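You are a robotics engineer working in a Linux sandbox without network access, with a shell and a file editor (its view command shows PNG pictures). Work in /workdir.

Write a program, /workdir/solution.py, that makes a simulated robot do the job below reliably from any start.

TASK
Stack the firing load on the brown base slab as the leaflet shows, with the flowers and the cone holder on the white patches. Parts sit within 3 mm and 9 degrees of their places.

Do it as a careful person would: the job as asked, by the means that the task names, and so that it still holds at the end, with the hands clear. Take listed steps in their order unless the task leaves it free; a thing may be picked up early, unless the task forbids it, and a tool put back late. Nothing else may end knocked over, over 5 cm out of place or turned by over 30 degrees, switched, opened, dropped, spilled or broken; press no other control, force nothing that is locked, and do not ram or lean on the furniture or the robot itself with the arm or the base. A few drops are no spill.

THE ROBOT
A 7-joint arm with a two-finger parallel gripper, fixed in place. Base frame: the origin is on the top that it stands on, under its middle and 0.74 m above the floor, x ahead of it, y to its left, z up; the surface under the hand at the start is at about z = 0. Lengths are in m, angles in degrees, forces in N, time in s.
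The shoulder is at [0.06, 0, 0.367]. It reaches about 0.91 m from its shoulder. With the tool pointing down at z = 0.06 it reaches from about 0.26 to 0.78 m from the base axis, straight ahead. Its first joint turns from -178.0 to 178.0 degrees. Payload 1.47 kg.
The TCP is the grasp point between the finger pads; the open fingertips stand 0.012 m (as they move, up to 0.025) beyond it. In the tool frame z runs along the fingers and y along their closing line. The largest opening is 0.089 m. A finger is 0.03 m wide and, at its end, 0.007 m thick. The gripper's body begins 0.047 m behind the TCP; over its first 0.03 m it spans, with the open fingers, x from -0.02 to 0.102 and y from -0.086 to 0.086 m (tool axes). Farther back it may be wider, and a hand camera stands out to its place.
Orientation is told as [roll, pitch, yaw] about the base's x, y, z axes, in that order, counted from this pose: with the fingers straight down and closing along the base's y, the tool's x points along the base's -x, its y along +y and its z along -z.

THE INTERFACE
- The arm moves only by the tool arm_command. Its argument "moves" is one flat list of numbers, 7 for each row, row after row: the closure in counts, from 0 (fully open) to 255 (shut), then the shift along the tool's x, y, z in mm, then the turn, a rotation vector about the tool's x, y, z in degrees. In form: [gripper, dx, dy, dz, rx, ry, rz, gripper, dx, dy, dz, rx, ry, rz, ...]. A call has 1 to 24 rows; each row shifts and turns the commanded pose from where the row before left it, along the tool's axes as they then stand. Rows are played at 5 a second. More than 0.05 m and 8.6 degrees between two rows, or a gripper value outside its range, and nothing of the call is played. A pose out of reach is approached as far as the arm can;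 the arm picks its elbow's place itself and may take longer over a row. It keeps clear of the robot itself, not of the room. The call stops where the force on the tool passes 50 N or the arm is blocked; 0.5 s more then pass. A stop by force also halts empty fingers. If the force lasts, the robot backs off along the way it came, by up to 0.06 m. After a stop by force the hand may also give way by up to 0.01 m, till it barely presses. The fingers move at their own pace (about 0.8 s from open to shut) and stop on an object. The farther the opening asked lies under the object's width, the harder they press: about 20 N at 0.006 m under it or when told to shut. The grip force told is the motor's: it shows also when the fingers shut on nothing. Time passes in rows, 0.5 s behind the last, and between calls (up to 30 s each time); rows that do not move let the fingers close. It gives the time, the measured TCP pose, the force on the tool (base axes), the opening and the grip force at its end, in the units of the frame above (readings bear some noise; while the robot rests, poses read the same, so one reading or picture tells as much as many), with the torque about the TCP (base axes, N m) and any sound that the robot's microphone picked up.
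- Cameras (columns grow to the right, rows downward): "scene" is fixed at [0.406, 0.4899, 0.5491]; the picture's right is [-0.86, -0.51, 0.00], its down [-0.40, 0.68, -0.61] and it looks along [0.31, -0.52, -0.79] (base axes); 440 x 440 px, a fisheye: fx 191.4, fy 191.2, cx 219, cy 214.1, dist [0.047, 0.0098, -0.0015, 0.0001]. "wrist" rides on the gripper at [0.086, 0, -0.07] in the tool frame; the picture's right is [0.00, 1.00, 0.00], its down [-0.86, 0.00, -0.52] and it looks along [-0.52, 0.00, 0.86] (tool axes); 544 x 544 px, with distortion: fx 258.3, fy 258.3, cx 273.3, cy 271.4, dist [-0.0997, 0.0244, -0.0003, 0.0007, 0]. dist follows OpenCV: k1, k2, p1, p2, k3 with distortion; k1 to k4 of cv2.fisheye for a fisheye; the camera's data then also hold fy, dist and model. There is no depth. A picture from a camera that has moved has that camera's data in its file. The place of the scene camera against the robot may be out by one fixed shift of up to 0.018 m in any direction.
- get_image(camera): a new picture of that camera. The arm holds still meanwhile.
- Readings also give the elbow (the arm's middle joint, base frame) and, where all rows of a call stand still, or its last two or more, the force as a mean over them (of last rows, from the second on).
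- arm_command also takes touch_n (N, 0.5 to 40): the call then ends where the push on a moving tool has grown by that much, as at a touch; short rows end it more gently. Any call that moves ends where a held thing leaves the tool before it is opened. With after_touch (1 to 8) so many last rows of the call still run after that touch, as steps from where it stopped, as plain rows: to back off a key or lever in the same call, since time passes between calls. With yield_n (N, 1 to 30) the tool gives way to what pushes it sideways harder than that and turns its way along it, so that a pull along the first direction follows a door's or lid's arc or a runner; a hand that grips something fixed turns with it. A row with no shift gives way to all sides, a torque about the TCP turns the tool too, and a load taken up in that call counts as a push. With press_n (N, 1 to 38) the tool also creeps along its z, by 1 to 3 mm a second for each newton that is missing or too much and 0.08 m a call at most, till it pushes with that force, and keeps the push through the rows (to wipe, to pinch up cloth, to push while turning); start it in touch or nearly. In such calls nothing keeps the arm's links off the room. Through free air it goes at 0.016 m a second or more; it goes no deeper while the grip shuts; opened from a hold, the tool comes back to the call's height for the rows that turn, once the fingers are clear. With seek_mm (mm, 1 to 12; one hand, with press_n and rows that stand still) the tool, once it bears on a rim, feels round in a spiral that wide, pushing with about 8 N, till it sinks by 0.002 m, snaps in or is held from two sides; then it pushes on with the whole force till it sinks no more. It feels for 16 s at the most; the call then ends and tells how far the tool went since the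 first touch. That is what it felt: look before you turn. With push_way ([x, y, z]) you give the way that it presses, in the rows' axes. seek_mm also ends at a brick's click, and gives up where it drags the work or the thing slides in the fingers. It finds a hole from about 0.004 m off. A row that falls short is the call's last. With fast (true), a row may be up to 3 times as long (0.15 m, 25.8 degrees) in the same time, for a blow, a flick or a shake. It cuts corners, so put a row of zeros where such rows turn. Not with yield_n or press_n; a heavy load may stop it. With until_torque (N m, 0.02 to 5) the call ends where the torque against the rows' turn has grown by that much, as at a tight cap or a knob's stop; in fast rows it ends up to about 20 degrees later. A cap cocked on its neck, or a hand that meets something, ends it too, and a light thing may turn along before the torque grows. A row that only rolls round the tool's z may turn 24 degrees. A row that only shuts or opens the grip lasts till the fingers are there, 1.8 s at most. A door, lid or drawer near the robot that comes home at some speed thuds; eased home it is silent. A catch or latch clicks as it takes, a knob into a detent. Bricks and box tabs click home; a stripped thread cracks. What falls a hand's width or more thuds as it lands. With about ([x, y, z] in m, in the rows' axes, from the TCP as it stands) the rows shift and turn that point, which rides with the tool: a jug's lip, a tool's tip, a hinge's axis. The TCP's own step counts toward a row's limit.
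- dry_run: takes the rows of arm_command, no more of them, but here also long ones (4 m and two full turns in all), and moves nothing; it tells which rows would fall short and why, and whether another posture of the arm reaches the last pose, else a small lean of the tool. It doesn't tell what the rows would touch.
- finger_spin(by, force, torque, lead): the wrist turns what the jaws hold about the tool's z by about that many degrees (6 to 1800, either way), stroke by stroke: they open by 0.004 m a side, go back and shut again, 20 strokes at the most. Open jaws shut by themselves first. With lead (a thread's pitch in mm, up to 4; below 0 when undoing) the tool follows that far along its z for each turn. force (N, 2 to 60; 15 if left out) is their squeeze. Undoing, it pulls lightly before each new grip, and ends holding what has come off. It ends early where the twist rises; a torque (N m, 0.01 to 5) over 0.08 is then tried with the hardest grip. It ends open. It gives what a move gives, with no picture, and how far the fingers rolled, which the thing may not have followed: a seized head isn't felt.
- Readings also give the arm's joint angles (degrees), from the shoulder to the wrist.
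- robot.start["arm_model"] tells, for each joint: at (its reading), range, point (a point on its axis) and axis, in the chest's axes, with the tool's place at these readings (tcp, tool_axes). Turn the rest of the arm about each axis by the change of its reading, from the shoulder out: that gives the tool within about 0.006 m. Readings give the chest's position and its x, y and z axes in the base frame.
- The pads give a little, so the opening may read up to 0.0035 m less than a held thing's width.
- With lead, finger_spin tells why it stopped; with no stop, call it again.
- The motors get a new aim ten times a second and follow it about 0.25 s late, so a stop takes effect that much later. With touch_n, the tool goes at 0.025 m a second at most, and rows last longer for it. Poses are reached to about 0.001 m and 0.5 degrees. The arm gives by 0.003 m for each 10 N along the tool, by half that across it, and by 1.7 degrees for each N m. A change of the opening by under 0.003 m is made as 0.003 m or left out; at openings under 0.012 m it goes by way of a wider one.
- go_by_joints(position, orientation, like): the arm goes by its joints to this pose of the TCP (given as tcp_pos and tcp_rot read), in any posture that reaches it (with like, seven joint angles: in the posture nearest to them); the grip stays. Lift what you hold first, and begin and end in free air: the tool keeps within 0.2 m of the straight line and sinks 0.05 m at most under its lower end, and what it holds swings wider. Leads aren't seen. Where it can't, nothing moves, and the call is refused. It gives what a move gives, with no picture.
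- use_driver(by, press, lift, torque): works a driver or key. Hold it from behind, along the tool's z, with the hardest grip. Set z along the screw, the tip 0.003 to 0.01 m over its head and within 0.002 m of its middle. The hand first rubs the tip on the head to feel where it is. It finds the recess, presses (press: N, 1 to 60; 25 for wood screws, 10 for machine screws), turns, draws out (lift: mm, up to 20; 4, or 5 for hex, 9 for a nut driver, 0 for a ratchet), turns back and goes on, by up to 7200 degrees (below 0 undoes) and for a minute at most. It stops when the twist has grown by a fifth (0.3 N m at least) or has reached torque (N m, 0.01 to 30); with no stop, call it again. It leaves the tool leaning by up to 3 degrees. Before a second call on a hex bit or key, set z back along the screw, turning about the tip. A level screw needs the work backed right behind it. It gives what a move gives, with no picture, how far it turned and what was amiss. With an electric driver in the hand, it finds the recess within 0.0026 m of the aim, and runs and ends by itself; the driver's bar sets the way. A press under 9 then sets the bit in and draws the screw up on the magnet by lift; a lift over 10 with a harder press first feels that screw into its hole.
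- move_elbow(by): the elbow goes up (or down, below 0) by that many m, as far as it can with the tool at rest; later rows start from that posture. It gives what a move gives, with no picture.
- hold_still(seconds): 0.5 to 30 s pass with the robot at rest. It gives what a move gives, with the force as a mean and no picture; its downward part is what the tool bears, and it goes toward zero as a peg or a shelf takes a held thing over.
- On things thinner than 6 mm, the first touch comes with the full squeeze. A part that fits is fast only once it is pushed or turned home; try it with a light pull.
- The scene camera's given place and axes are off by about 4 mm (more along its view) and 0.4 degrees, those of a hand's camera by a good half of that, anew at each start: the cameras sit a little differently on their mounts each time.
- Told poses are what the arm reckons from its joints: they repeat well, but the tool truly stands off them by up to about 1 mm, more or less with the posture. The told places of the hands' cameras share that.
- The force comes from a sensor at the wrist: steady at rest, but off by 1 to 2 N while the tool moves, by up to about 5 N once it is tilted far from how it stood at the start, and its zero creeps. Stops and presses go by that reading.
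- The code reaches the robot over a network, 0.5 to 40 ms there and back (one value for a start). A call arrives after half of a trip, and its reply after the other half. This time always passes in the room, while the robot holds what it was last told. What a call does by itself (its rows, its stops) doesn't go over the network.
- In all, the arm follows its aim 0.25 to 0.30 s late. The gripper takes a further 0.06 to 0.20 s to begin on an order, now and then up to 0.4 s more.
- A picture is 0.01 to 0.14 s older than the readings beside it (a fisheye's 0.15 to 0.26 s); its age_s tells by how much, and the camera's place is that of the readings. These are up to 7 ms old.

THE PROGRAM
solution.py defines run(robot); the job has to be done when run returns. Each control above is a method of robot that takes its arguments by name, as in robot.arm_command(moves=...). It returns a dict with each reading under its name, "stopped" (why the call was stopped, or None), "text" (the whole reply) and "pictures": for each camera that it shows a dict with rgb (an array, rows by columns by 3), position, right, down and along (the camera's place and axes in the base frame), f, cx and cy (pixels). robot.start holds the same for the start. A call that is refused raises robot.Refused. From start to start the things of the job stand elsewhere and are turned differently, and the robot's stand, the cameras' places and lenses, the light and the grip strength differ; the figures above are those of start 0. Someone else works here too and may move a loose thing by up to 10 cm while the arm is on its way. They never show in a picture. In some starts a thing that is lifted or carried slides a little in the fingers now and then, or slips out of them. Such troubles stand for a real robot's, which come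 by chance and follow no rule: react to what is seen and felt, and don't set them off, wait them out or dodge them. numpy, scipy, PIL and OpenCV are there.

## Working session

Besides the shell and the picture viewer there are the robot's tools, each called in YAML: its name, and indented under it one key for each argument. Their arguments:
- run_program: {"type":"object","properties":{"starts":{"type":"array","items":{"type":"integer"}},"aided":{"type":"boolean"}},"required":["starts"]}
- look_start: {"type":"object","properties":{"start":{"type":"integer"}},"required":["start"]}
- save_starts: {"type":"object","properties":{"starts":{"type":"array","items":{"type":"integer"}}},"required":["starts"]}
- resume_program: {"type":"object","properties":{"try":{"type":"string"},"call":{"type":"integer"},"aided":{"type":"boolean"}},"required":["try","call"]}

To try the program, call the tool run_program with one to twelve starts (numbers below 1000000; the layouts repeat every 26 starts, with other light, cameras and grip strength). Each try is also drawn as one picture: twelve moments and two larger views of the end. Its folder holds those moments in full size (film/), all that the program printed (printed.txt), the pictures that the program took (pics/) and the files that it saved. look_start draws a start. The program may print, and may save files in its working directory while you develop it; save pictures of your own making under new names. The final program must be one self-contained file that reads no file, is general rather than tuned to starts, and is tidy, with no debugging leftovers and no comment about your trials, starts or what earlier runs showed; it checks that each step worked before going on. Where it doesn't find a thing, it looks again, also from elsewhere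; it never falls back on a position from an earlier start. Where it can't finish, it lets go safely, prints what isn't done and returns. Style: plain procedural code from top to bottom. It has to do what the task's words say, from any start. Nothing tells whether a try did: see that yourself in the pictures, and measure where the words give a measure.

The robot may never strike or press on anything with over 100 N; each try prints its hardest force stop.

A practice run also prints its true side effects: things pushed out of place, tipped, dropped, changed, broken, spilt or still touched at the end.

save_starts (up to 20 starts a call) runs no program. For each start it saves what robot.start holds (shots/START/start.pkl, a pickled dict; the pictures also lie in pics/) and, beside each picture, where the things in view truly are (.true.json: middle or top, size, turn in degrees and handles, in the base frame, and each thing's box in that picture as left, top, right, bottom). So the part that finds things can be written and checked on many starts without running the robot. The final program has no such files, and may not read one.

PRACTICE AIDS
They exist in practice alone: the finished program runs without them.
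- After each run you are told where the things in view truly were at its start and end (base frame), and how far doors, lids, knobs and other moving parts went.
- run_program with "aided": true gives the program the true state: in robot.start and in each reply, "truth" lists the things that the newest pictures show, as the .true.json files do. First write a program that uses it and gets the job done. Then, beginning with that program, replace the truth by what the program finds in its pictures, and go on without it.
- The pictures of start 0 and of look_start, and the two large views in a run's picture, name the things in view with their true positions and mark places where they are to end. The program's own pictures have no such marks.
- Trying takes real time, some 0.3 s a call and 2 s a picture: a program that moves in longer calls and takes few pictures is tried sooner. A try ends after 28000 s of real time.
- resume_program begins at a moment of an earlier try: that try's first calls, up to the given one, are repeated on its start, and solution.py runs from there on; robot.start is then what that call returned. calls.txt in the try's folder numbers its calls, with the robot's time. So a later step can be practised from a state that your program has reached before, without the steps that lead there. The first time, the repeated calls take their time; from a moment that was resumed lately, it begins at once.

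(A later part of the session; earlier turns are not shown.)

```bash
cd /workdir/dev; cat p1*.py p2*.py
```

```text
"""Stack the kiln firing load on the base slab, as the leaflet shows.

Lengths are in mm and angles in degrees; poses are 4 x 4 matrices in the base frame.
Every thing is modelled as a few convex pieces, which serve to find it in the wrist
camera's pictures and to keep the hand clear of it.
"""
import cv2
import numpy as np
from scipy.ndimage import gaussian_filter1d
from scipy.spatial import ConvexHull
from scipy.spatial.transform import Rotation


# ------------------------------------------------------------------ poses

def turn(axis, degrees):
    """Rotation matrices about the x, y or z axis."""
    i, j = {'x': (1, 2), 'y': (2, 0), 'z': (0, 1)}[axis]
    angles = np.radians(degrees)
    rotation = np.zeros(angles.shape + (3, 3)) + np.eye(3)
    rotation[..., i, i] = rotation[..., j, j] = np.cos(angles)
    rotation[..., j, i], rotation[..., i, j] = np.sin(angles), -np.sin(angles)
    return rotation


def frame(place=(0, 0, 0), rotation=np.eye(3)):
    pose = np.zeros(np.broadcast_shapes(np.shape(place)[:-1], rotation.shape[:-2]) + (4, 4))
    pose[..., :3, :3], pose[..., :3, 3], pose[..., 3, 3] = rotation, place, 1
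    return pose


def nudge(change):
    """The pose made of a shift and a rotation vector."""
    return frame(change[:3], Rotation.from_rotvec(np.radians(change[3:6])).as_matrix())


def raised(pose, height):
    return frame((0, 0, height)) @ pose


def carry(pose, points):
    return np.asarray(points) @ pose[..., :3, :3].swapaxes(-1, -2) + pose[..., None, :3, 3]


def bearing(way):
    return np.degrees(np.arctan2(way[..., 1], way[..., 0]))


def heading(pose):
    return bearing(pose[..., :3, 1]) - 90


def tilt(pose):
    return np.degrees(np.arccos(np.clip(pose[..., 2, 2], -1, 1)))


def wrapped(degrees):
    return (degrees + 180) % 360 - 180


def grid(*axes):
    return np.stack(np.meshgrid(*axes, indexing='ij'), -1).reshape(-1, len(axes)).astype(float)


# ------------------------------------------------------------------ the things

def ring(radius, z, x=0, y=0, corners=20):
    angles = np.radians(90 + np.arange(corners) * 360 / corners)
    return np.c_[x + radius * np.cos(angles), y + radius * np.sin(angles), np.full(corners, z)]


def rod(radius, low, high, x=0, y=0, taper=0):
    return np.r_[ring(radius, low, x, y), ring(radius - taper, high, x, y)]


def block(length, width, low, high, x=0, y=0):
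    return grid([x - length / 2, x + length / 2], [y - width / 2, y + width / 2], [low, high])


def chamfered(length, width, low, high, chamfer):
    return np.r_[block(length - 2 * chamfer, width, low, high), block(length, width - 2 * chamfer, low, high)]


def piece(colour, corners, slack=0, faint=False):
    """A convex piece; slack is how far its true outline may stray from these corners."""
    flat = np.ptp(corners[:, 2]) == 0
    return dict(colour=colour, corners=corners, slack=slack, faint=faint, flat=flat,
                faces=None if flat else ConvexHull(corners).equations)


def prop_shape(height):
    body, pin = rod(12.5, 0, height - 0.5), rod(6.5, height - 1, height + 17.6, taper=1.6)
    return [piece('clay', body), piece('clay', pin)] + [piece('clay', part[20:], faint=True) for part in (body, pin)]


def flower_shape(colour, radius, height):
    head = np.r_[ring(8, 15), ring(radius, 23), ring(0.7 * radius, height - 3), ring(5, height)]
    return [piece(colour, rod(16, 0, 13.3)), piece(colour, head, slack=3)]


def cone_shape(colour):
    levels = [ring(radius, z, corners=3) for radius, z in ((9.3, 0), (9.3, 26), (2.4, 58.2))]
    return [piece(colour, np.vstack(levels))]


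def bulk(*solids):
    """Pieces that the hand must keep clear of, but that are not looked for in pictures."""
    return [piece(None, corners) for corners in solids]


PINS = [(0, 50), (-72, -47), (72, -47)]
SOCKETS = [(-29, -2.1), (0, -2.1), (29, -2.1)]
RACK = [(180, -114.5, 12), (250, -114.5, 12), (320, -114.5, 12)]
RAILS = [(-250, -83, 24), (-250, 83, 24)]
LEAFLET_LEAN = turn('x', -27)
SHAPES = {
    'robot': bulk(block(274, 350, 0, 100, y=41), rod(65, 0, 420, x=60)),
    'mat': [piece('grey', block(840, 330, 0, 12))] + bulk(
        block(182, 40, 0, 20, 250, -113),
        *[block(12, 112, 0, 24, x, y) for x in (-294, -206) for y in (-83, 83)],
        *[rod(6, 0, 22, x, y) for x in (180, 265, 350) for y in (49, 123)]),
    'leaflet': [piece('white', block(420, 2, 0, 297) @ LEAFLET_LEAN.T)] + bulk(
        *[block(426, 195 - y, 0, 2 * y + 15, y=(195 + y) / 2 - 2) for y in range(0, 130, 5)]),
    'slab': [piece('brown', block(188.4, 138.6, 0, 18)),
             piece('white', block(92.2, 32.2, 18, 18, y=-42)), piece('white', ring(21.2, 18, 55, 28))]
            + [piece('clay', rod(5.25, 18, 26, *pin, taper=0.6)) for pin in PINS],
    'board': [piece('clay', chamfered(179.8, 133.6, 0, 9, 8))]
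             + [piece('white', ring(21.2, 9, x, 18)) for x in (-54, 54)],
    'holder': [piece('red', chamfered(86, 26, 0.7, 14.5, 3))]
              + [piece('red', ring(10.3, 14.5, *at, 3)) for at in SOCKETS],
    'tall prop': prop_shape(70),
    'short prop': prop_shape(52),
    'rose': flower_shape('pink', 20, 36),
    'dahlia': flower_shape('olive', 22, 31),
    'peony': flower_shape('purple', 20.5, 36),
    'green cone': cone_shape('green'),
    'white cone': cone_shape('white'),
    'blue cone': cone_shape('blue'),
}
FLOWERS = ('rose', 'dahlia', 'peony')
FLAT = ('mat', 'slab', 'board')
ROUND = ('prop', 'flower')
LOAD = ['board'] * 2 + ['tall prop', 'short prop'] * 3 + ['holder', 'green cone', 'white cone', 'blue cone', *FLOWERS]
RACK_DEPTH, SOCKET_DEPTH = 8, 11


def family(kind):
    return 'flower' if kind in FLOWERS else kind.split()[-1]


def corners_of(kind):
    return np.vstack([part['corners'] for part in SHAPES[kind]])


def showing(thing):
    """The pieces of a thing that are not sunk in a socket."""
    if not thing.get('sunk'):
        return SHAPES[thing['kind']]
    return [dict(part, corners=np.maximum(part['corners'], (-np.inf, -np.inf, thing['sunk'])))
            for part in SHAPES[thing['kind']]]


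def middle(thing):
    return carry(thing['pose'], [[0, 0, corners_of(thing['kind'])[:, 2].max() / 2]])[0]


def lowest(thing):
    return carry(thing['pose'], corners_of(thing['kind']))[:, 2].min()


# ------------------------------------------------------------------ the map of heights

CELL, MAP_CORNER, MAP_SIZE = 2, np.array([-300, -1000]), (1000, 700)


def paint(image, cells, value):
    cv2.fillConvexPoly(image, cv2.convexHull(np.round(16 * cells).astype(np.int32)), value, shift=4)


def lookup(image, pixels):
    columns = np.clip(pixels[..., 0] + 0.5, 0, image.shape[1] - 1).astype(int)
    rows = np.clip(pixels[..., 1] + 0.5, 0, image.shape[0] - 1).astype(int)
    return image[rows, columns]


def painted_heights(solids):
    heights = np.zeros(MAP_SIZE, np.int16)
    for corners in sorted(solids, key=lambda corners: corners[:, 2].max()):
        paint(heights, (corners[:, :2] - MAP_CORNER) / CELL, round(corners[:, 2].max()))
    return heights


def height_map(things):
    """How high these things reach; the leaning leaflet counts by the steps behind its face."""
    return painted_heights([carry(thing['pose'], part['corners']) for thing in things
                            for part in SHAPES[thing['kind']][thing['kind'] == 'leaflet':]])


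def ground_map(things):
    """The heights of the tops that something can stand on."""
    return painted_heights([carry(thing['pose'], SHAPES[thing['kind']][0]['corners'])
                            for thing in things if thing['kind'] in FLAT])


def height_at(heights, points):
    return lookup(heights, (points[..., :2] - MAP_CORNER) / CELL)


# ------------------------------------------------------------------ pictures

# Each colour runs from its shaded to its lit tone, on a scale where the mat is (100, 100, 100).
PALETTE = {
    'unseen': ((12, 12, 12), (38, 37, 37)),
    'grey': ((56, 54, 52), (122, 122, 122)),
    'white': ((142, 135, 128), (255, 258, 260)),
    'clay': ((76, 63, 43), (220, 200, 163)),
    'table': ((92, 74, 55), (190, 169, 146)),
    'wood': ((75, 55, 35), (160, 125, 92)),
    'brown': ((85, 57, 38), (160, 117, 85)),
    'red': ((55, 24, 17), (160, 90, 71)),
    'pink': ((30, 17, 16), (150, 117, 118)),
    'olive': ((40, 32, 12), (165, 145, 90)),
    'purple': ((14, 10, 18), (120, 105, 146)),
    'green': ((47, 57, 39), (161, 211, 178)),
    'blue': ((46, 52, 60), (151, 189, 243)),
}
LABEL = {name: index for index, name in enumerate(PALETTE)}
IN_SHADE = np.array([[seen in {'white': ('grey', 'table'), 'clay': ('table', 'wood'), 'brown': ('wood',)}.get(name, ())
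                      for seen in PALETTE] for name in PALETTE])
HAND_ROW = 450


def tones(rgb):
    """Two hues and the lightness, each scaled by its usual scatter."""
    mix = np.array([[50, 0, 2], [-50, 40, 2], [0, -40, 2]], np.float32)
    return np.log(np.asarray(rgb, np.float32) + 6) @ mix


def label_colours(rgb):
    seen = tones(cv2.GaussianBlur(rgb, (0, 0), 0.8))
    distances = []
    for shaded, lit in tones(list(PALETTE.values())):
        span, offset = lit - shaded, seen - shaded
        offset -= np.clip(offset @ (span / (span @ span)), 0, 1)[..., None] * span
        distances.append(np.einsum('ijk,ijk->ij', offset, offset))
    labels = np.argmin(distances, 0).astype(np.uint8)
    labels[HAND_ROW:] = labels[[0, -1]] = labels[:, [0, -1]] = LABEL['unseen']
    return labels


def project(view, points):
    local = (points - view['pose'][:3, 3]) @ view['pose'][:3, :3]
    depth = np.maximum(local[..., 2], 1)
    x, y = local[..., 0] / depth, local[..., 1] / depth
    k1, k2, p1, p2, k3 = view['dist']
    r2 = np.minimum(x * x + y * y, 4)
    radial = 1 + r2 * (k1 + r2 * (k2 + r2 * k3))
    return np.stack([x * radial + 2 * p1 * x * y + p2 * (r2 + 2 * x * x),
                     y * radial + 2 * p2 * x * y + p1 * (r2 + 2 * y * y)], -1) * view['focal'] + view['centre']


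def corrected(view, mount):
    """The view with the camera's measured mounting error taken out."""
    return dict(view, pose=view['told'] @ nudge(mount))


def make_view(picture, mount, fingers):
    axes = np.array([picture['right'], picture['down'], picture['along']], float).T
    told = frame(1000 * np.array(picture['position']), Rotation.from_matrix(axes).as_matrix())
    view = dict(rgb=np.asarray(picture['rgb'], np.float32), told=told, fingers=fingers, expectant=False, screens=[],
                focal=np.array([picture['f'], picture['fy']]), centre=np.array([picture['cx'], picture['cy']]),
                dist=picture['dist'])
    return corrected(view, mount)


def mat_colours(view, mat):
    """The colours in which a view shows spots all over the mat, above the fingers."""
    pixels = project(view, carry(mat, grid(np.arange(-410, 411, 10), np.arange(-155, 156, 10), [12])))
    return lookup(view['rgb'], pixels[((pixels > 0) & (pixels < (540, 310))).all(1)])


def develop(view, mat, grey):
    """Balance a view's colours on the mat's grey and label its pixels."""
    spots = mat_colours(view, mat) / grey
    spots = spots[np.ptp(np.log(spots + 0.05), axis=1) < 0.08]
    exposure = np.clip(np.median(spots), 0.75, 1.3) if len(spots) > 40 else 1
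    balanced = (view['rgb'] * (100 / exposure / grey)).astype(np.float32)
    view['labels'] = label_colours(balanced)
    for finger in view['fingers']:
        paint(view['labels'], project(view, finger), LABEL['unseen'])
    view['contrast'] = balanced @ np.array([[2, 0, 0.33], [-2, 2, 0.33], [0, -2, 0.33]], np.float32)
    return view


def expectant(view, things):
    """The view for checking on what is expected in it: faint edges count, and these things may hide others."""
    solids = [(part['faces'], thing['pose']) for thing in things for part in SHAPES[thing['kind']]
              if thing['kind'] in LOAD and not part['flat']]
    screens = [(faces - np.outer(np.hypot(*faces.T[:2]), (0, 0, 0, 2))) @ np.linalg.inv(pose) for faces, pose in solids]
    return dict(view, expectant=True, screens=screens)


def votes(views, points, label):
    """The share of the views that show these points in a colour."""
    labels = np.array([lookup(view['labels'], project(view, points)) for view in views])
    return (labels == label).sum(0) / np.maximum((labels != LABEL['unseen']).sum(0), min(2, len(views)))


# ------------------------------------------------------------------ fitting outlines

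def pierces(faces, eye, points, within=np.inf):
    """Whether the lines of sight meet a convex piece, within a share of their way to these points."""
    slope = (points - eye) @ faces[:, :3].T + 1e-9
    reach = -(faces[:, :3] @ eye + faces[:, 3]) / slope
    return np.where(slope < 0, reach, 0).max(1) < np.where(slope > 0, reach, within).min(1)


def outline(shape, pose, view):
    """Points on a thing's outline in a view, each with its direction, colour label, slack and flatness."""
    camera = np.linalg.inv(pose) @ view['pose']
    found = [np.zeros((0, 9))]
    for part in shape:
        local = (part['corners'] - camera[:3, 3]) @ camera[:3, :3]
        sight = local.mean(0) / np.linalg.norm(local.mean(0))
        if not part['colour'] or sight[2] < 0.2 or (local @ sight).min() < 5:
            continue
        if part['faint'] and not view['expectant'] or part['flat'] and camera[2, 3] < part['corners'][0, 2] + 10:
            continue
        local = local @ Rotation.align_vectors([[0, 0, 1]], [sight])[0].as_matrix().T
        order = cv2.convexHull((1000 * local[:, :2] / local[:, 2:]).astype(np.float32), returnPoints=False)[:, 0]
        starts = part['corners'][order]
        sides = np.roll(starts, -1, 0) - starts
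        lengths = np.linalg.norm(sides, axis=1)
        ends = np.cumsum(lengths)
        count = 24 if part['faint'] else 48
        along = (np.arange(count) + 0.5) * ends[-1] / count
        side = np.searchsorted(ends, along)
        ways = sides[side] / lengths[side, None]
        points = starts[side] + ways * (along - ends[side] + lengths[side])[:, None]
        clear = np.ones(len(points), bool)
        for other in shape:
            if other is not part and other['colour'] == part['colour'] and not other['flat']:
                clear &= ~pierces(other['faces'], camera[:3, 3], points, 0.99 if part['flat'] else np.inf)
        traits = [LABEL[part['colour']], part['slack'], part['flat']]
        found.append(np.c_[points, ways, np.tile(traits, (count, 1))][clear])
    return np.vstack(found)


def match_outline(shape, pose, view, reach):
    """Seek the picture's edges within reach (mm) of the outline; also count the points in sight."""
    samples = outline(shape, pose, view)
    points = carry(pose, samples[:, :3])
    pixels = project(view, points)
    ways = project(view, points + 0.1 * samples[:, 3:6] @ pose[:3, :3].T) - pixels
    ways /= np.linalg.norm(ways, axis=1, keepdims=True) + 1e-9
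    outward = ways[:, ::-1] * (1, -1)
    in_sight = (lookup(view['labels'], np.array([pixels, pixels + 3 * outward])) != LABEL['unseen']).all(0)
    for faces in view['screens']:
        in_sight &= ~pierces(faces, view['pose'][:3, 3], points, 0.997)
    if not in_sight.any():
        return None
    samples, points, pixels, ways, outward = (rows[in_sight] for rows in (samples, points, pixels, ways, outward))
    scale = view['focal'][0] / np.linalg.norm(points - view['pose'][:3, 3], axis=1)
    window = np.clip((reach + 2 * samples[:, 7]) * scale, 1.5, 25)
    steps = np.arange(-np.ceil(window.max()) - 3, np.ceil(window.max()) + 3.1, 0.5)
    lines = pixels[:, None] + steps[:, None] * outward[:, None]
    profile = sum(cv2.remap(view['contrast'], (lines + shift * ways[:, None]).astype(np.float32), None,
                            cv2.INTER_LINEAR, borderMode=cv2.BORDER_REPLICATE) for shift in (-1, 0, 1)) / 3
    slope = np.linalg.norm(gaussian_filter1d(profile, 1.6, axis=1, order=1), axis=2)
    labels = lookup(view['labels'], lines)
    own = np.maximum(labels == samples[:, 6:7], 0.5 * IN_SHADE[samples[:, 6:7].astype(int), labels])
    inner, outer = np.maximum(own[:, :-12], own[:, 2:-10]), own[:, 12:]
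    distinct = np.where(outer < inner, 1, 0.3)
    before, peak, after = slope[:, 5:-7], slope[:, 6:-6], slope[:, 7:-5]
    steps = steps[6:-6]
    merit = (peak * (peak >= before) * (peak > after) * inner * distinct
             * (labels[:, 12:] != LABEL['unseen']) * np.maximum(1 - (steps / window[:, None]) ** 4, 0))
    best = (np.arange(len(samples)), merit.argmax(1))
    offset = steps[best[1]] + 0.25 * (before - after)[best] / np.minimum((before - 2 * peak + after)[best], -1e-6)
    firm = samples[:, 7] == 0
    if view['expectant']:
        hit = merit[best] > 0.8 * inner[best] * distinct[best]
        weight = np.where(firm, 1, 0.25)
        worth = weight * np.maximum(distinct[best], firm)
    else:
        hit = merit[best] > 0.8
        weight = 1 * firm
        worth = weight * inner[best] * np.maximum(distinct[best], samples[:, 8])
    return dict(points=samples[hit, :3], edges=(pixels + offset[:, None] * outward)[hit], outward=outward[hit],
                spread=(0.35 + (reach / 6 + samples[:, 7]) * scale)[hit], worth=worth[hit],
                weight=weight.sum(), firm=firm.sum())


def misses(match, pose, view):
    offsets = project(view, carry(pose, match['points'])) - match['edges']
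    return (offsets * match['outward']).sum(1) / match['spread']


def solve(errors, values, play):
    """Robust Gauss-Newton steps; play is how far each value is expected to lie from zero."""
    free = np.flatnonzero(play)
    for _ in range(3):
        now = errors(values)
        slopes = np.array([errors(values + 0.01 * np.eye(len(values))[i]) - now for i in free]).T / 0.01
        weighted = slopes.T / (1 + now ** 2)
        values[free] -= np.linalg.solve(weighted @ slopes + np.diag(play[free] ** -2.0),
                                        weighted @ now + values[free] / play[free] ** 2)
    return values


def fit(thing, views, play=(20, 20, 0, 0, 0, 20), pivot=None, reaches=(8, 4, 1.5, 1)):
    """The thing moved onto its outline in the views, within play about a pivot.

    Its support is the share of the outline that the pictures bear out.
    """
    pivot = frame(middle(thing)) if pivot is None else pivot
    shape, held = showing(thing), np.linalg.inv(pivot) @ thing['pose']
    change = np.zeros(6)
    for reach in reaches:
        pairs = [(match_outline(shape, pivot @ nudge(change) @ held, view, reach), view) for view in views]
        pairs = [(match, view) for match, view in pairs if match]
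        if not pairs:
            return dict(thing, support=0, in_sight=0, firm=0)

        def errors(values):
            moved = pivot @ nudge(values) @ held
            return np.concatenate([misses(match, moved, view) for match, view in pairs])
        change = solve(errors, change, np.array(play, float))
    borne_out = (abs(errors(change)) < 1.5) * np.concatenate([match['worth'] for match, _ in pairs])
    in_sight, firm = np.sum([(match['weight'], match['firm']) for match, _ in pairs], 0)
    return dict(thing, pose=pivot @ nudge(change) @ held, support=borne_out.sum() / max(in_sight, 12),
                in_sight=in_sight, firm=firm)


def calibrate(slab, views):
    """The camera's mounting error that makes all views agree on the slab."""
    def sights(values):
        return [(slab['pose'] @ nudge(values[6:]), corrected(view, values[:6])) for view in views]

    def errors(values):
        return np.concatenate([misses(match, *sight) for match, sight in zip(matches, sights(values)) if match])

    values = np.zeros(12)
    for reach in (10, 5, 2, 1):
        matches = [match_outline(SHAPES['slab'], *sight, reach) for sight in sights(values)]
        values = solve(errors, values, np.array([4, 4, 4, 0.5, 0.5, 0.5, 20, 20, 0.3, 0.2, 0.2, 10]))
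    return values[:6]


# ------------------------------------------------------------------ finding things

def find_mat(views):
    """The grey mat's pose, or None; which of its long sides faces the leaflet stays open."""
    plane = grid(np.arange(-400, 1200, 10), np.arange(-1100, 1100, 10), [12]).reshape(160, 220, 3)
    casts = np.array([0, 0.07, 0.14, 0.21])
    grey, seen = np.zeros((2, 160, 220, len(casts)), np.float32)
    for view in views:
        pixels = project(view, plane)
        colours = lookup(view['rgb'], pixels) + 6
        lightness = colours.mean(-1, keepdims=True)
        visible = ((pixels > 0) & (pixels < (543, HAND_ROW))).all(-1, keepdims=True) & (lightness > 60)
        grey += visible * (abs(np.log(colours[..., :1] / colours[..., 2:]) - casts) < 0.07) * (lightness < 170)
        seen += visible
    greyness = grey / np.maximum(seen, 1)
    best, pose = 0.3, None
    for angle in range(0, 180, 2):
        u, v, _ = abs(grid(np.arange(-500, 501, 10), np.arange(-500, 501, 10), [0]) @ turn('z', angle)).T
        inside, rim = (u < 420) & (v < 165), (u < 445) & (v < 190)
        pattern = inside / inside.sum() - (rim & ~inside) / (rim & ~inside).sum()
        score = cv2.filter2D(greyness, -1, pattern.reshape(101, 101), borderType=cv2.BORDER_CONSTANT).max(-1)
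        if score.max() > best:
            best, pose = score.max(), frame(plane.reshape(-1, 3)[score.argmax()] * (1, 1, 0), turn('z', angle))
    return pose


def mat_grey(views, mat):
    spots = np.vstack([mat_colours(view, mat) for view in views])
    warmth = (spots[:, 0] + 6) / (spots[:, 2] + 6)
    return np.median(spots[warmth < np.median(warmth)], 0)


def find_leaflet(views, mat):
    """The mat with its y toward the leaflet behind one of its long sides, and that leaflet; or None."""
    inside = grid(np.linspace(-200, 200, 9), [0], np.linspace(10, 287, 5)) @ LEAFLET_LEAN.T
    beside = grid([-220, 220], [0], np.linspace(10, 287, 12)) @ LEAFLET_LEAN.T
    places = grid(np.arange(-200, 201, 5), [180, 190, 200], [0])
    mats = mat @ frame(rotation=turn('z', [0, 180]))
    poses = mats[:, None] @ frame(places)
    score = (votes(views, carry(poses, inside), LABEL['white']).mean(-1)
             - votes(views, carry(poses, beside), LABEL['white']).mean(-1))
    side, place = np.unravel_index(score.argmax(), score.shape)
    if score.max() < 0.2:
        return None
    leaflet = fit(dict(kind='leaflet', pose=poses[side, place]), views, reaches=(15, 8, 4))
    return [dict(kind='mat', pose=mats[side]), leaflet]


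# Per family: the turns about the upright that look different, the heights at which its
# colour is sought, and its tilt when it lies on its side.
LOOKS = {
    'slab': (range(0, 360, 8), [18], None),
    'board': (range(0, 360, 8), [9], None),
    'holder': (range(0, 360, 10), [12], None),
    'prop': ([0], [24, 36, 48], 90),
    'flower': ([0], [20], 70),
    'cone': (range(-60, 60, 20), [15, 28], 90),
}


def footprint_pattern(kind, attitude, cell):
    """A filter that answers to a thing's colour where it covers the ground, and to none around it."""
    reach = int(np.abs(carry(attitude, corners_of(kind))[:, :2]).max() / cell) + 4
    own, covered = np.zeros((2, 2 * reach + 1, 2 * reach + 1), np.uint8)
    for part in SHAPES[kind]:
        if part['colour']:
            cells = carry(attitude, part['corners'] * (0.9, 0.9, 1))[:, :2] / cell + reach
            paint(own, cells, int(part['colour'] == SHAPES[kind][0]['colour']))
            paint(covered, cells, 1)
    other = cv2.dilate(covered, np.ones((7, 7))) - own
    return own / own.sum() - 0.8 * other / other.sum()


def resting(kind, rotation):
    """The pose with this rotation in which a thing rests on z = 0, its middle over the origin."""
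    corners = corners_of(kind)
    shift = -rotation @ (0, 0, corners[:, 2].max() / 2)
    shift[2] = -(corners @ rotation.T)[:, 2].min()
    return frame(shift, rotation)


def guesses(kind, views, mat, known):
    """The poses on or beside the mat in which the views' colours suggest a thing of this kind."""
    cell = 3
    on_mat = grid(np.arange(-300, 331, cell), np.arange(-600, 661, cell), [0])[:, [1, 0, 2]].reshape(211, 421, 3)
    spots = carry(mat, on_mat)
    spots[..., 2] = height_at(ground_map(known), spots)
    if kind == 'board':
        spots[abs(on_mat[..., 0] - RAILS[0][0]) < 110, 2] = RAILS[0][2]
    colour = SHAPES[kind][0]['colour']
    taken = painted_heights([carry(thing['pose'], part['corners']) for thing in known for part in SHAPES[thing['kind']]
                             if part['colour'] == colour or thing['kind'] == 'robot'])
    vacant = height_at(cv2.dilate(taken, np.ones((3, 3))), spots) == 0
    yaws, levels, lying_tilt = LOOKS[family(kind)]
    ways = [(turn('z', yaws), levels)]
    if lying_tilt:
        ways.append((turn('z', range(0, 360, 20)) @ turn('x', lying_tilt), [min(levels[0], 14)]))
    for rotations, levels in ways:
        shares = np.min([votes(views, spots + (0, 0, level), LABEL[colour]) for level in levels], 0) ** 2 * vacant
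        attitudes = [resting(kind, rotation) for rotation in rotations]
        scores = np.array([cv2.filter2D(shares, -1, footprint_pattern(kind, attitude, cell)) for attitude in attitudes])
        peaks = scores.max(0)
        for _ in range(14 if family(kind) == 'prop' else 3):
            row, column = np.unravel_index(peaks.argmax(), peaks.shape)
            if peaks[row, column] < 0.12:
                break
            cv2.circle(peaks, (int(column), int(row)), 25 if kind in FLAT else 6, 0, -1)
            grounds = np.unique(spots[max(row - 4, 0):row + 5, max(column - 4, 0):column + 5, 2])
            for index in np.flatnonzero(scores[:, row, column] >= 0.85 * scores[:, row, column].max()):
                for ground in grounds:
                    yield dict(kind=kind, pose=frame((*spots[row, column, :2], ground), mat[:3, :3]) @ attitudes[index])
    if family(kind) == 'cone':
        yield from (dict(kind=kind, pose=mat @ frame(socket), sunk=RACK_DEPTH) for socket in RACK)


def upright(thing):
    return tilt(thing['pose']) < 20


def is_round(thing):
    """Whether a thing is the same from all sides, as it stands."""
    return family(thing['kind']) in ROUND and upright(thing)


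def likelihood(thing):
    """How well a fitted thing is borne out, counting that most things stand upright."""
    return thing['support'] + 0.1 * upright(thing)


def overlap(thing, other):
    gap = middle(thing) - middle(other)
    if thing['kind'] == other['kind'] == 'board':
        return np.hypot(*gap[:2]) < 100 and abs(gap[2]) < 20
    return other['kind'] not in FLAT and np.hypot(*gap[:2]) < 21 and abs(gap[2]) < 40


def could_be_there(prop, views, length=32):
    """Whether every view shows clay, or nothing, along this much of a prop's axis from its tip."""
    points = carry(prop['pose'], grid([0], [0], corners_of(prop['kind'])[:, 2].max() - np.arange(6, length, 4)))
    labels = np.array([lookup(view['labels'], project(view, points)) for view in views])
    return np.isin(labels, [LABEL[name] for name in ('clay', 'table', 'wood', 'unseen')]).mean(1).min() > 0.5


def find_on_board(kind, board, views, known):
    """A list of the likeliest prop astray on a board, from which only faint edges set it off."""
    def merit(prop):
        return prop['support'] * min(prop['in_sight'] / 100, 1)

    views = [expectant(view, known) for view in views]
    attitudes = [np.eye(4)] + [resting(kind, rotation) for rotation in turn('z', range(0, 360, 20)) @ turn('x', 90)]
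    spots = board['pose'] @ frame(grid(np.arange(-70, 71, 10), np.arange(-55, 56, 10), [9]))
    props = [dict(kind=kind, pose=spot @ attitude) for spot in spots for attitude in attitudes]
    for _ in range(2):
        props = [prop for prop in props
                 if could_be_there(prop, views, 68) and not any(overlap(prop, other) for other in known)]
        best = sorted((fit(prop, views, play=(10, 10, 0, 0, 0, 20), reaches=(6, 3, 1.5, 1)) for prop in props),
                      key=merit, reverse=True)[:30]
        props = [dict(prop, pose=prop['pose'] @ frame((0, 0, shift)))
                 for prop in best for shift in ([0] if upright(prop) else range(-8, 9, 2))]
    return [prop for prop in best[:1] if merit(prop) > 0.58]


def find_things(kinds, views, mat, known):
    """The likeliest things of these kinds, one for each entry, that stand apart from the known ones."""
    kinds, found = list(kinds), []
    for group in (['slab'], ['board'], sorted(set(LOAD) - {'board'})):
        sightings = [fit(guess, views, play=(10, 10, 0, 0, 0, 20), reaches=(10, 5, 2.5))
                     for kind in group if kind in kinds for guess in guesses(kind, views, mat, known + found)]
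        for thing in sorted(sightings, key=likelihood, reverse=True):
            if (thing['kind'] in kinds and likelihood(thing) > 0.4
                    and not any(overlap(thing, other) for other in known + found)):
                kinds.remove(thing['kind'])
                found.append(thing)
    boards = [thing for thing in known if thing['kind'] == 'board' and 'base' in thing]
    for kind in kinds:
        if boards and family(kind) == 'prop':
            found += find_on_board(kind, boards[0], views, known + found)
    return found
```

```bash
cd /workdir/dev; cat p3*.py p4*.py
```

```text
# ------------------------------------------------------------------ the arm and the hand

DOWN = np.diag([-1.0, 1, -1])
LINKS = np.array([(60, 0, 367), (0, 0, 0), (0, 0, 293), (52.5, 0, 0), (-77.5, 0, 342.5), (0, 0, 0), (-76, 0, 97)])
JOINT_LOW, JOINT_HIGH = np.array([(-170, -110, -170, 25, -170, -90, -360), (170, 112, 170, 175, 170, 172, 360)])
CAMERA = np.array([86, 0, -70])
OPEN = 89


def attitude(yaw, pitch):
    """The tool's rotation; a pitch above 0 lowers the camera's side of the hand."""
    return turn('z', yaw) @ turn('y', -np.asarray(pitch)) @ DOWN


def chain(joints):
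    """The tool's poses for rows of joint angles, and each joint's place and axis."""
    place, rotation, places, axes = np.zeros((len(joints), 3)), np.eye(3)[None], [], []
    for link, axis, angles in zip(LINKS, 'zyzyzyz', joints.T):
        place = place + rotation @ link
        rotation = rotation @ turn(axis, angles)
        places.append(place)
        axes.append(rotation[..., 'xyz'.index(axis)])
    return frame(place + 150 * rotation[..., 2], rotation * (-1, -1, 1)), np.stack(places, 1), np.stack(axes, 1)


def postures(poses, like=None):
    """Joint angles for tool poses, with the elbow up or like the given ones, and whether they reach them."""
    joints = np.tile([0.0, 35, 0, 80, 0, 63, 0] if like is None else like, (len(poses), 1))
    if like is None:
        joints[:, 0] = bearing(poses[:, :3, 3] - LINKS[0])
        joints[:, 6] = wrapped(joints[:, 0] - heading(poses) + 180)
    swivel = joints[:, 2].copy()
    for settling in np.arange(45) >= 33:
        tools, places, axes = chain(joints)
        twist = Rotation.from_matrix(poses[:, :3, :3] @ tools[:, :3, :3].swapaxes(1, 2)).as_rotvec()
        error = np.c_[poses[:, :3, 3] - tools[:, :3, 3], 300 * twist]
        slopes = np.radians(np.concatenate([np.cross(axes, tools[:, None, :3, 3] - places), 300 * axes], 2))
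        drift = np.outer(0 if settling else 0.3 * (swivel - joints[:, 2]), np.eye(7)[2])[..., None]
        step = drift + slopes @ np.linalg.solve(slopes.swapaxes(1, 2) @ slopes + (0.03 if settling else 0.3) * np.eye(6),
                                                error[..., None] - slopes.swapaxes(1, 2) @ drift)
        step = step[..., 0] / np.maximum(abs(step).max(1) / 17, 1)
        joints = np.clip(joints + step, JOINT_LOW, JOINT_HIGH)
    joints[:, 6] = wrapped(joints[:, 6])
    return joints, np.linalg.norm(error, axis=1) < 0.5


def fingertip(opening):
    """How far the fingers stand out beyond the TCP."""
    return np.sqrt(55 ** 2 - (opening / 2 - 9) ** 2) - 30


def shell(low, high, spacing=13):
    points = grid(*[np.linspace(a, b, int((b - a) / spacing) + 2) for a, b in zip(low, high)])
    return points[((points == low) | (points == high)).any(1)]


HAND_BODY = np.vstack([shell((-20, -40, -77), (20, 40, -47)), shell((-38, -52, -150), (38, 52, -77)),
                       shell((60, -24, -110), (118, 24, -57)), shell((20, -20, -130), (90, 20, -85)),
                       shell((-66, -22, -125), (-25, 22, -77))])
ARM_GIRTH = np.r_[ring(48, -20, corners=10), ring(28, -56, corners=6), [(0, 0, -64)]]


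def finger_points(opening, closed):
    """Points on the fingers, which sweep from an opening in to a closed width."""
    side, x, back, depth = grid([-1, 1], [-15, -5, 5, 15], [0, 8, 17, 29, 41, 50, 60, 70], [0, 0.5, 1]).T
    y = closed / 2 + depth * ((opening - closed) / 2 + np.interp(back, (16, 17, 41, 70), (7.5, 11.5, 12, 41)))
    return np.c_[x, side * y, fingertip(closed) - back]


def arm_points(joints):
    """Points under the forearm and the wrist; they need obstacles widened by 14 mm."""
    tools, places, _ = chain(joints)
    forearm = places[:, 3:4] + np.linspace(0.3, 1, 8)[:, None] * (places[:, 5:6] - places[:, 3:4])
    flange = carry(tools, [(0, 0, -180)])
    wrist = places[:, 5:6] + np.linspace(1 / 3, 1, 3)[:, None] * (flange - places[:, 5:6])
    return (np.concatenate([forearm, wrist], 1)[:, :, None] + ARM_GIRTH).reshape(len(joints), -1, 3)


def hand_points(tools, riding):
    """Points on the hand, lowered by a margin, and the points that ride with it."""
    return np.concatenate([carry(tools, HAND_BODY) - (0, 0, 6), carry(tools, riding)], 1)


def widened(heights, margin):
    return cv2.dilate(heights, cv2.getStructuringElement(cv2.MORPH_ELLIPSE, (2 * margin // CELL + 1,) * 2))


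def is_clear(heights, points):
    return (points[..., 2] > height_at(heights, points)).all(-1)


def awkwardness(poses, obstacles, fingers):
    """How near tool poses bring the arm to its limits and to obstacles; infinite where they won't do."""
    joints, reached = postures(poses.reshape(-1, 4, 4))
    cost = np.where(reached & (abs(joints[:, 6]) < 168), 0, np.inf)
    cost += np.maximum(abs(joints[:, 6]) - 140, 0) / 2 + np.maximum(abs(joints[:, 3] - 101) - 56, 0) * 2
    heights, arm, hand = height_map(obstacles), arm_points(joints), hand_points(poses.reshape(-1, 4, 4), fingers)
    for margin, price in ((0, np.inf), (2, 60), (4, 30), (6, 15), (10, 8), (14, 4), (20, 2)):
        cost[~is_clear(widened(heights, margin), hand)] += price
    for margin, price in ((0, np.inf), (6, 30), (14, 15)):
        cost[~is_clear(widened(heights, 14 + margin) + margin, arm)] += price
    return cost.reshape(poses.shape[:-2])


# ------------------------------------------------------------------ moving

def require(condition, trouble):
    if not condition:
        raise RuntimeError(trouble)


def distance(pose, other):
    return np.linalg.norm(pose[:3, 3] - other[:3, 3])


def note(job, reading, goal):
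    """Take in the robot's reply to a move toward a goal, and notice when the hand has lost what it held.

    The tool scatters a little about the pose that the next rows start from, which is kept as the aim.
    """
    rotation = Rotation.from_euler('xyz', reading['tcp_rot'], degrees=True).as_matrix() @ DOWN
    tool = frame(1000 * np.array(reading['tcp_pos']), rotation)
    arrived = not reading.get('stopped') and abs((tool - goal) * (100, 100, 100, 1)).max() < 2
    job.update(tool=tool, aim=frame(0.7 * goal[:3, 3] + 0.3 * tool[:3, 3], goal[:3, :3]) if arrived else tool,
               width=1000 * reading['width'], joints=np.array(reading['joint angles'], float),
               stopped=reading.get('stopped'))
    held = job['held']
    if held and (job['width'] < held['width'] / 3 or 'left' in (job['stopped'] or '')):
        job['held'] = None
        raise RuntimeError(f"the {held['kind']} slipped out of the fingers")


def set_opening(job, opening):
    job['grip'] = round(255 * (1 - min(opening / OPEN, 1)))
    note(job, job['robot'].arm_command(moves=[job['grip'], 0, 0, 0, 0, 0, 0]), job['aim'])


def glide(job, goal, step=45, **options):
    """Move the tool straight toward a pose; tells whether something stopped it."""
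    change = np.linalg.inv(job['aim']) @ goal
    shift, twist = change[:3, 3], Rotation.from_matrix(change[:3, :3]).as_rotvec(degrees=True)
    count = int(max(np.linalg.norm(shift) / step, np.linalg.norm(twist) / 8)) + 1
    rows = np.array([[job['grip'], *shift @ nudge(np.r_[0, 0, 0, twist * row / count])[:3, :3] / count, *twist / count]
                     for row in range(count)])
    for first in range(0, count, 24):
        note(job, job['robot'].arm_command(moves=rows[first:first + 24].ravel().tolist(), **options), goal)
        if job['stopped']:
            return True
    if distance(job['tool'], goal) > 1.5:  # a stretched arm lags
        note(job, job['robot'].hold_still(seconds=1), goal)
    return False


def reach_for(job, goal, **options):
    stopped = glide(job, goal, **options)
    if not stopped and distance(job['tool'], goal) > 2:
        stopped = glide(job, goal, **options)
    require(not stopped and distance(job['tool'], goal) < 5, 'the hand did not get where it was sent')


def swing(job, goal, joints, halvings=2):
    """Go by the joints to a pose in a posture; a way that the arm refuses is taken in halves."""
    orientation = Rotation.from_matrix(goal[:3, :3] @ DOWN).as_euler('xyz', degrees=True)
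    try:
        note(job, job['robot'].go_by_joints(position=(goal[:3, 3] / 1000).tolist(), orientation=orientation.tolist(),
                                            like=joints.tolist()), goal)
    except job['robot'].Refused:
        require(halvings, 'the arm finds no way')
        halfway = (job['joints'] + joints) / 2
        swing(job, chain(halfway[None])[0][0], halfway, halvings - 1)
        swing(job, goal, joints, halvings - 1)
    require(not job['stopped'], 'the arm was stopped on its way')


def riding_points(job):
    """Points on the fingers and around what they hold, in the tool's frame."""
    fingers = finger_points(job['width'], job['width'])
    if not job['held']:
        return fingers
    corners = corners_of(job['held']['kind'])
    return np.r_[fingers, carry(np.linalg.inv(job['held']['grasp']), shell(corners.min(0), corners.max(0), 25))]


def travel(job, goal):
    """Go up as far as needed, across by the joints, and down to a pose."""
    if abs((job['aim'] - goal) * (100, 100, 100, 1)).max() < 15:
        return reach_for(job, goal)
    riding = riding_points(job)
    heights = np.maximum(widened(height_map(apart_from(job, job['held'])), 24), 90) + 24
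    lifts = np.maximum(np.arange(100, 520, 20)[:, None] - (job['tool'][2, 3], goal[2, 3]), 0)
    starts, ends = frame(lifts[:, :1] * (0, 0, 1)) @ job['aim'], frame(lifts[:, 1:] * (0, 0, 1)) @ goal
    for start, end, first, start_reached, last, end_reached in zip(starts, ends, *postures(starts, job['joints']),
                                                                   *postures(ends)):
        way = np.linspace(first, last, 50)
        swept = np.concatenate([arm_points(way), hand_points(chain(way)[0], riding)], 1)
        if start_reached and end_reached and is_clear(heights, swept).all():
            break
    else:
        raise RuntimeError('there is no clear way for the arm')
    if distance(start, job['aim']) > 1:
        reach_for(job, start)
    swing(job, end, last)
    if distance(end, goal) > 1:
        reach_for(job, goal)


# ------------------------------------------------------------------ looking

def snap(job):
    """A picture from the wrist camera, once the arm has come to rest."""
    note(job, job['robot'].hold_still(seconds=0.5), job['aim'])
    fingers = carry(job['tool'], finger_points(job['width'], job['width']))
    view = make_view(job['robot'].get_image(camera='wrist')['pictures']['wrist'], job['mount'], np.split(fingers, 2))
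    return develop(view, job['mat'], job['grey']) if job['grey'] is not None else view


def facing(thing):
    """The yaw at which the wrist is in the middle of its range over a thing."""
    return bearing(thing['pose'][:3, 3] - LINKS[0]) + 180


def look_from(job, poses, prices):
    """A picture from the cheapest of these tool poses that is safe."""
    cost = prices + 3 * awkwardness(poses, apart_from(job, job['held']), riding_points(job) + (0, 0, 20))
    require(np.isfinite(cost.min()), 'there is no place to look from')
    travel(job, poses[cost.argmin()])
    return snap(job)


def look_at(job, point, stand_off, yaw, pitch):
    """A picture of a point, with the hand as near to this yaw and pitch as it can safely be."""
    turns = grid(np.arange(-180, 180, 15), np.arange(-50, 45, 9))
    rotations = attitude(yaw + turns[:, 0], turns[:, 1])
    poses = frame(point - rotations @ (CAMERA + stand_off * turn('y', -14)[:, 2]), rotations)
    return look_from(job, poses, abs(turns[:, 0]) / 3 + abs(turns[:, 1] - pitch))


def look_past_board(job, point, azimuth):
    """A picture of a point past a long side of the held board, which stays level, from about this azimuth."""
    yaws, sides = grid(np.arange(0, 360, 15), [-1, 1]).T
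    rotations = turn('z', yaws) @ job['aim'][:3, :3]
    sights = (rotations @ ((-155, 0, 255) + np.outer(sides, (0, 267, 0)))[..., None])[..., 0]
    poses = frame(point - sights - rotations @ CAMERA, rotations)
    return look_from(job, poses, abs(wrapped(bearing(-sights) - azimuth)) / 2)


def find_workplace(job):
    """Sweep the table from high up till the mat and the leaflet are found."""
    job['things'], job['grey'], views = [dict(kind='robot', pose=np.eye(4))], None, []
    reach_for(job, raised(job['aim'], 440 - job['aim'][2, 3]))
    for sweep in ((50, 0, -50), (-80, -25, 25, 80)):
        for azimuth in sweep:
            travel(job, frame(turn('z', azimuth) @ (500, 0, 460) + (60, 0, 0), attitude(azimuth + 180, -18)))
            views.append(snap(job))
        mat = find_mat(views)
        if mat is not None:
            grey = mat_grey(views, mat)
            fixtures = find_leaflet([develop(view, mat, grey) for view in views], mat)
            if fixtures:
                fixtures[0] = fit(fixtures[0], views, reaches=(15, 8, 4, 2))
                job.update(things=job['things'] + fixtures, mat=fixtures[0]['pose'], grey=grey)
                return views
    raise RuntimeError('the mat and the leaflet are not to be seen')


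def measure_mount(job, far_views):
    """Turn the camera round over the slab, at two heights, to learn how it sits on the hand."""
    slabs = [slab for view in far_views for slab in find_things(['slab'], [view], job['mat'], job['things'])]
    if not slabs:
        return
    slab, views = max(slabs, key=lambda slab: slab['support'] * slab['in_sight']), []
    x, y, _ = slab['pose'][:3, 3]
    for turned, height in ((-135, 150), (-45, 95), (45, 150), (135, 95)):
        travel(job, frame((x, y, height), attitude(facing(slab) + turned, 0)))
        views.append(snap(job))
    mount = calibrate(slab, [expectant(view, []) for view in views + far_views])
    seen = fit(slab, [corrected(view, mount) for view in views])
    require(seen['support'] > 0.5, 'the slab is not where it was seen')
    for fixture in job['things'][1:]:
        fixture['pose'] = fit(fixture, [corrected(view, mount) for view in far_views], reaches=(15, 8, 4, 2))['pose']
    job.update(mount=mount, mat=job['things'][1]['pose'])


def rests_on(thing, base):
    return 'base' in thing and (thing['base'] is base or rests_on(thing['base'], base))


def apart_from(job, thing):
    return [other for other in job['things'] if other is not thing and not rests_on(other, thing)]


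def update(job, thing, pose):
    """Give a thing a new pose, and let what stands on it follow."""
    change = pose @ np.linalg.inv(thing['pose'])
    for other in job['things']:
        if other is thing or rests_on(other, thing):
            other['pose'] = change @ other['pose']


def is_loose(thing):
    return thing['kind'] in LOAD and 'base' not in thing


def refit(job, thing, views):
    """A resting thing as these views show it past the others; round ones keep their yaw."""
    spin = 0 if is_round(thing) else 2
    others = [other for other in job['things'] if other is not thing]
    return fit(thing, [expectant(view, others) for view in views], play=(4, 4, 0, 0, 0, spin), reaches=(6, 4, 2.5, 1.5, 1))


def confirm(job, thing, views):
    """Bring a thing's pose up to date from the views; tells whether it is there, or else hidden."""
    seen = refit(job, thing, views)
    if seen['support'] > 0.4 and seen['firm'] > 10:
        update(job, thing, seen['pose'])
    return seen['support'] > 0.4 or seen['in_sight'] < 8


def survey(job):
    """Find all that is not yet stacked; look from more places while something is missing."""
    tours = ([(-250, 0), (-50, -70), (80, 80), (220, -90), (420, -30), (310, 150)],
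             [(480, 120), (250, 240), (480, -140), (150, -120), (-100, 120), (-400, -60)])
    stacked = [thing for thing in job['things'] if 'base' in thing]
    known = [thing for thing in job['things'] if not is_loose(thing) and thing['kind'] != 'slab'
             or any(rests_on(other, thing) for other in stacked)]
    wanted = ['slab'] + LOAD
    for thing in known:
        if thing['kind'] in wanted:
            wanted.remove(thing['kind'])
    views = []
    for side, tour in zip((90, 0), tours):
        views += [look_at(job, carry(job['mat'], [(*spot, 12)])[0], 370, heading(job['mat']) + side, -14)
                  for spot in tour]
        if not job['mount'].any():
            job['things'] = list(known)
            measure_mount(job, views)
        found = find_things(wanted, [corrected(view, job['mount']) for view in views], job['mat'], known)
        job['things'] = known + found
        if len(found) == len(wanted):
            return


def study(job, thing):
    """Look at a thing closely from three sides to see how it rests."""
    views = [look_at(job, middle(thing), 190, facing(thing) + turned, 22) for turned in (-110, 0, 110)]
    found = find_things([thing['kind']], views, job['mat'], apart_from(job, thing))
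    require(found, f"the {thing['kind']} is not where it was seen")
    lean, views = 0 if upright(found[0]) else 8, [expectant(view, apart_from(job, thing)) for view in views]
    thing.update(fit(found[0], views, play=(4, 4, lean / 4, lean, lean, 5), reaches=(4, 2, 1)), studied=True)
    sunk_by = height_at(ground_map(job['things']), middle(thing)) - lowest(thing)
    thing['pose'] = raised(thing['pose'], np.clip(sunk_by, 0, 4))
```

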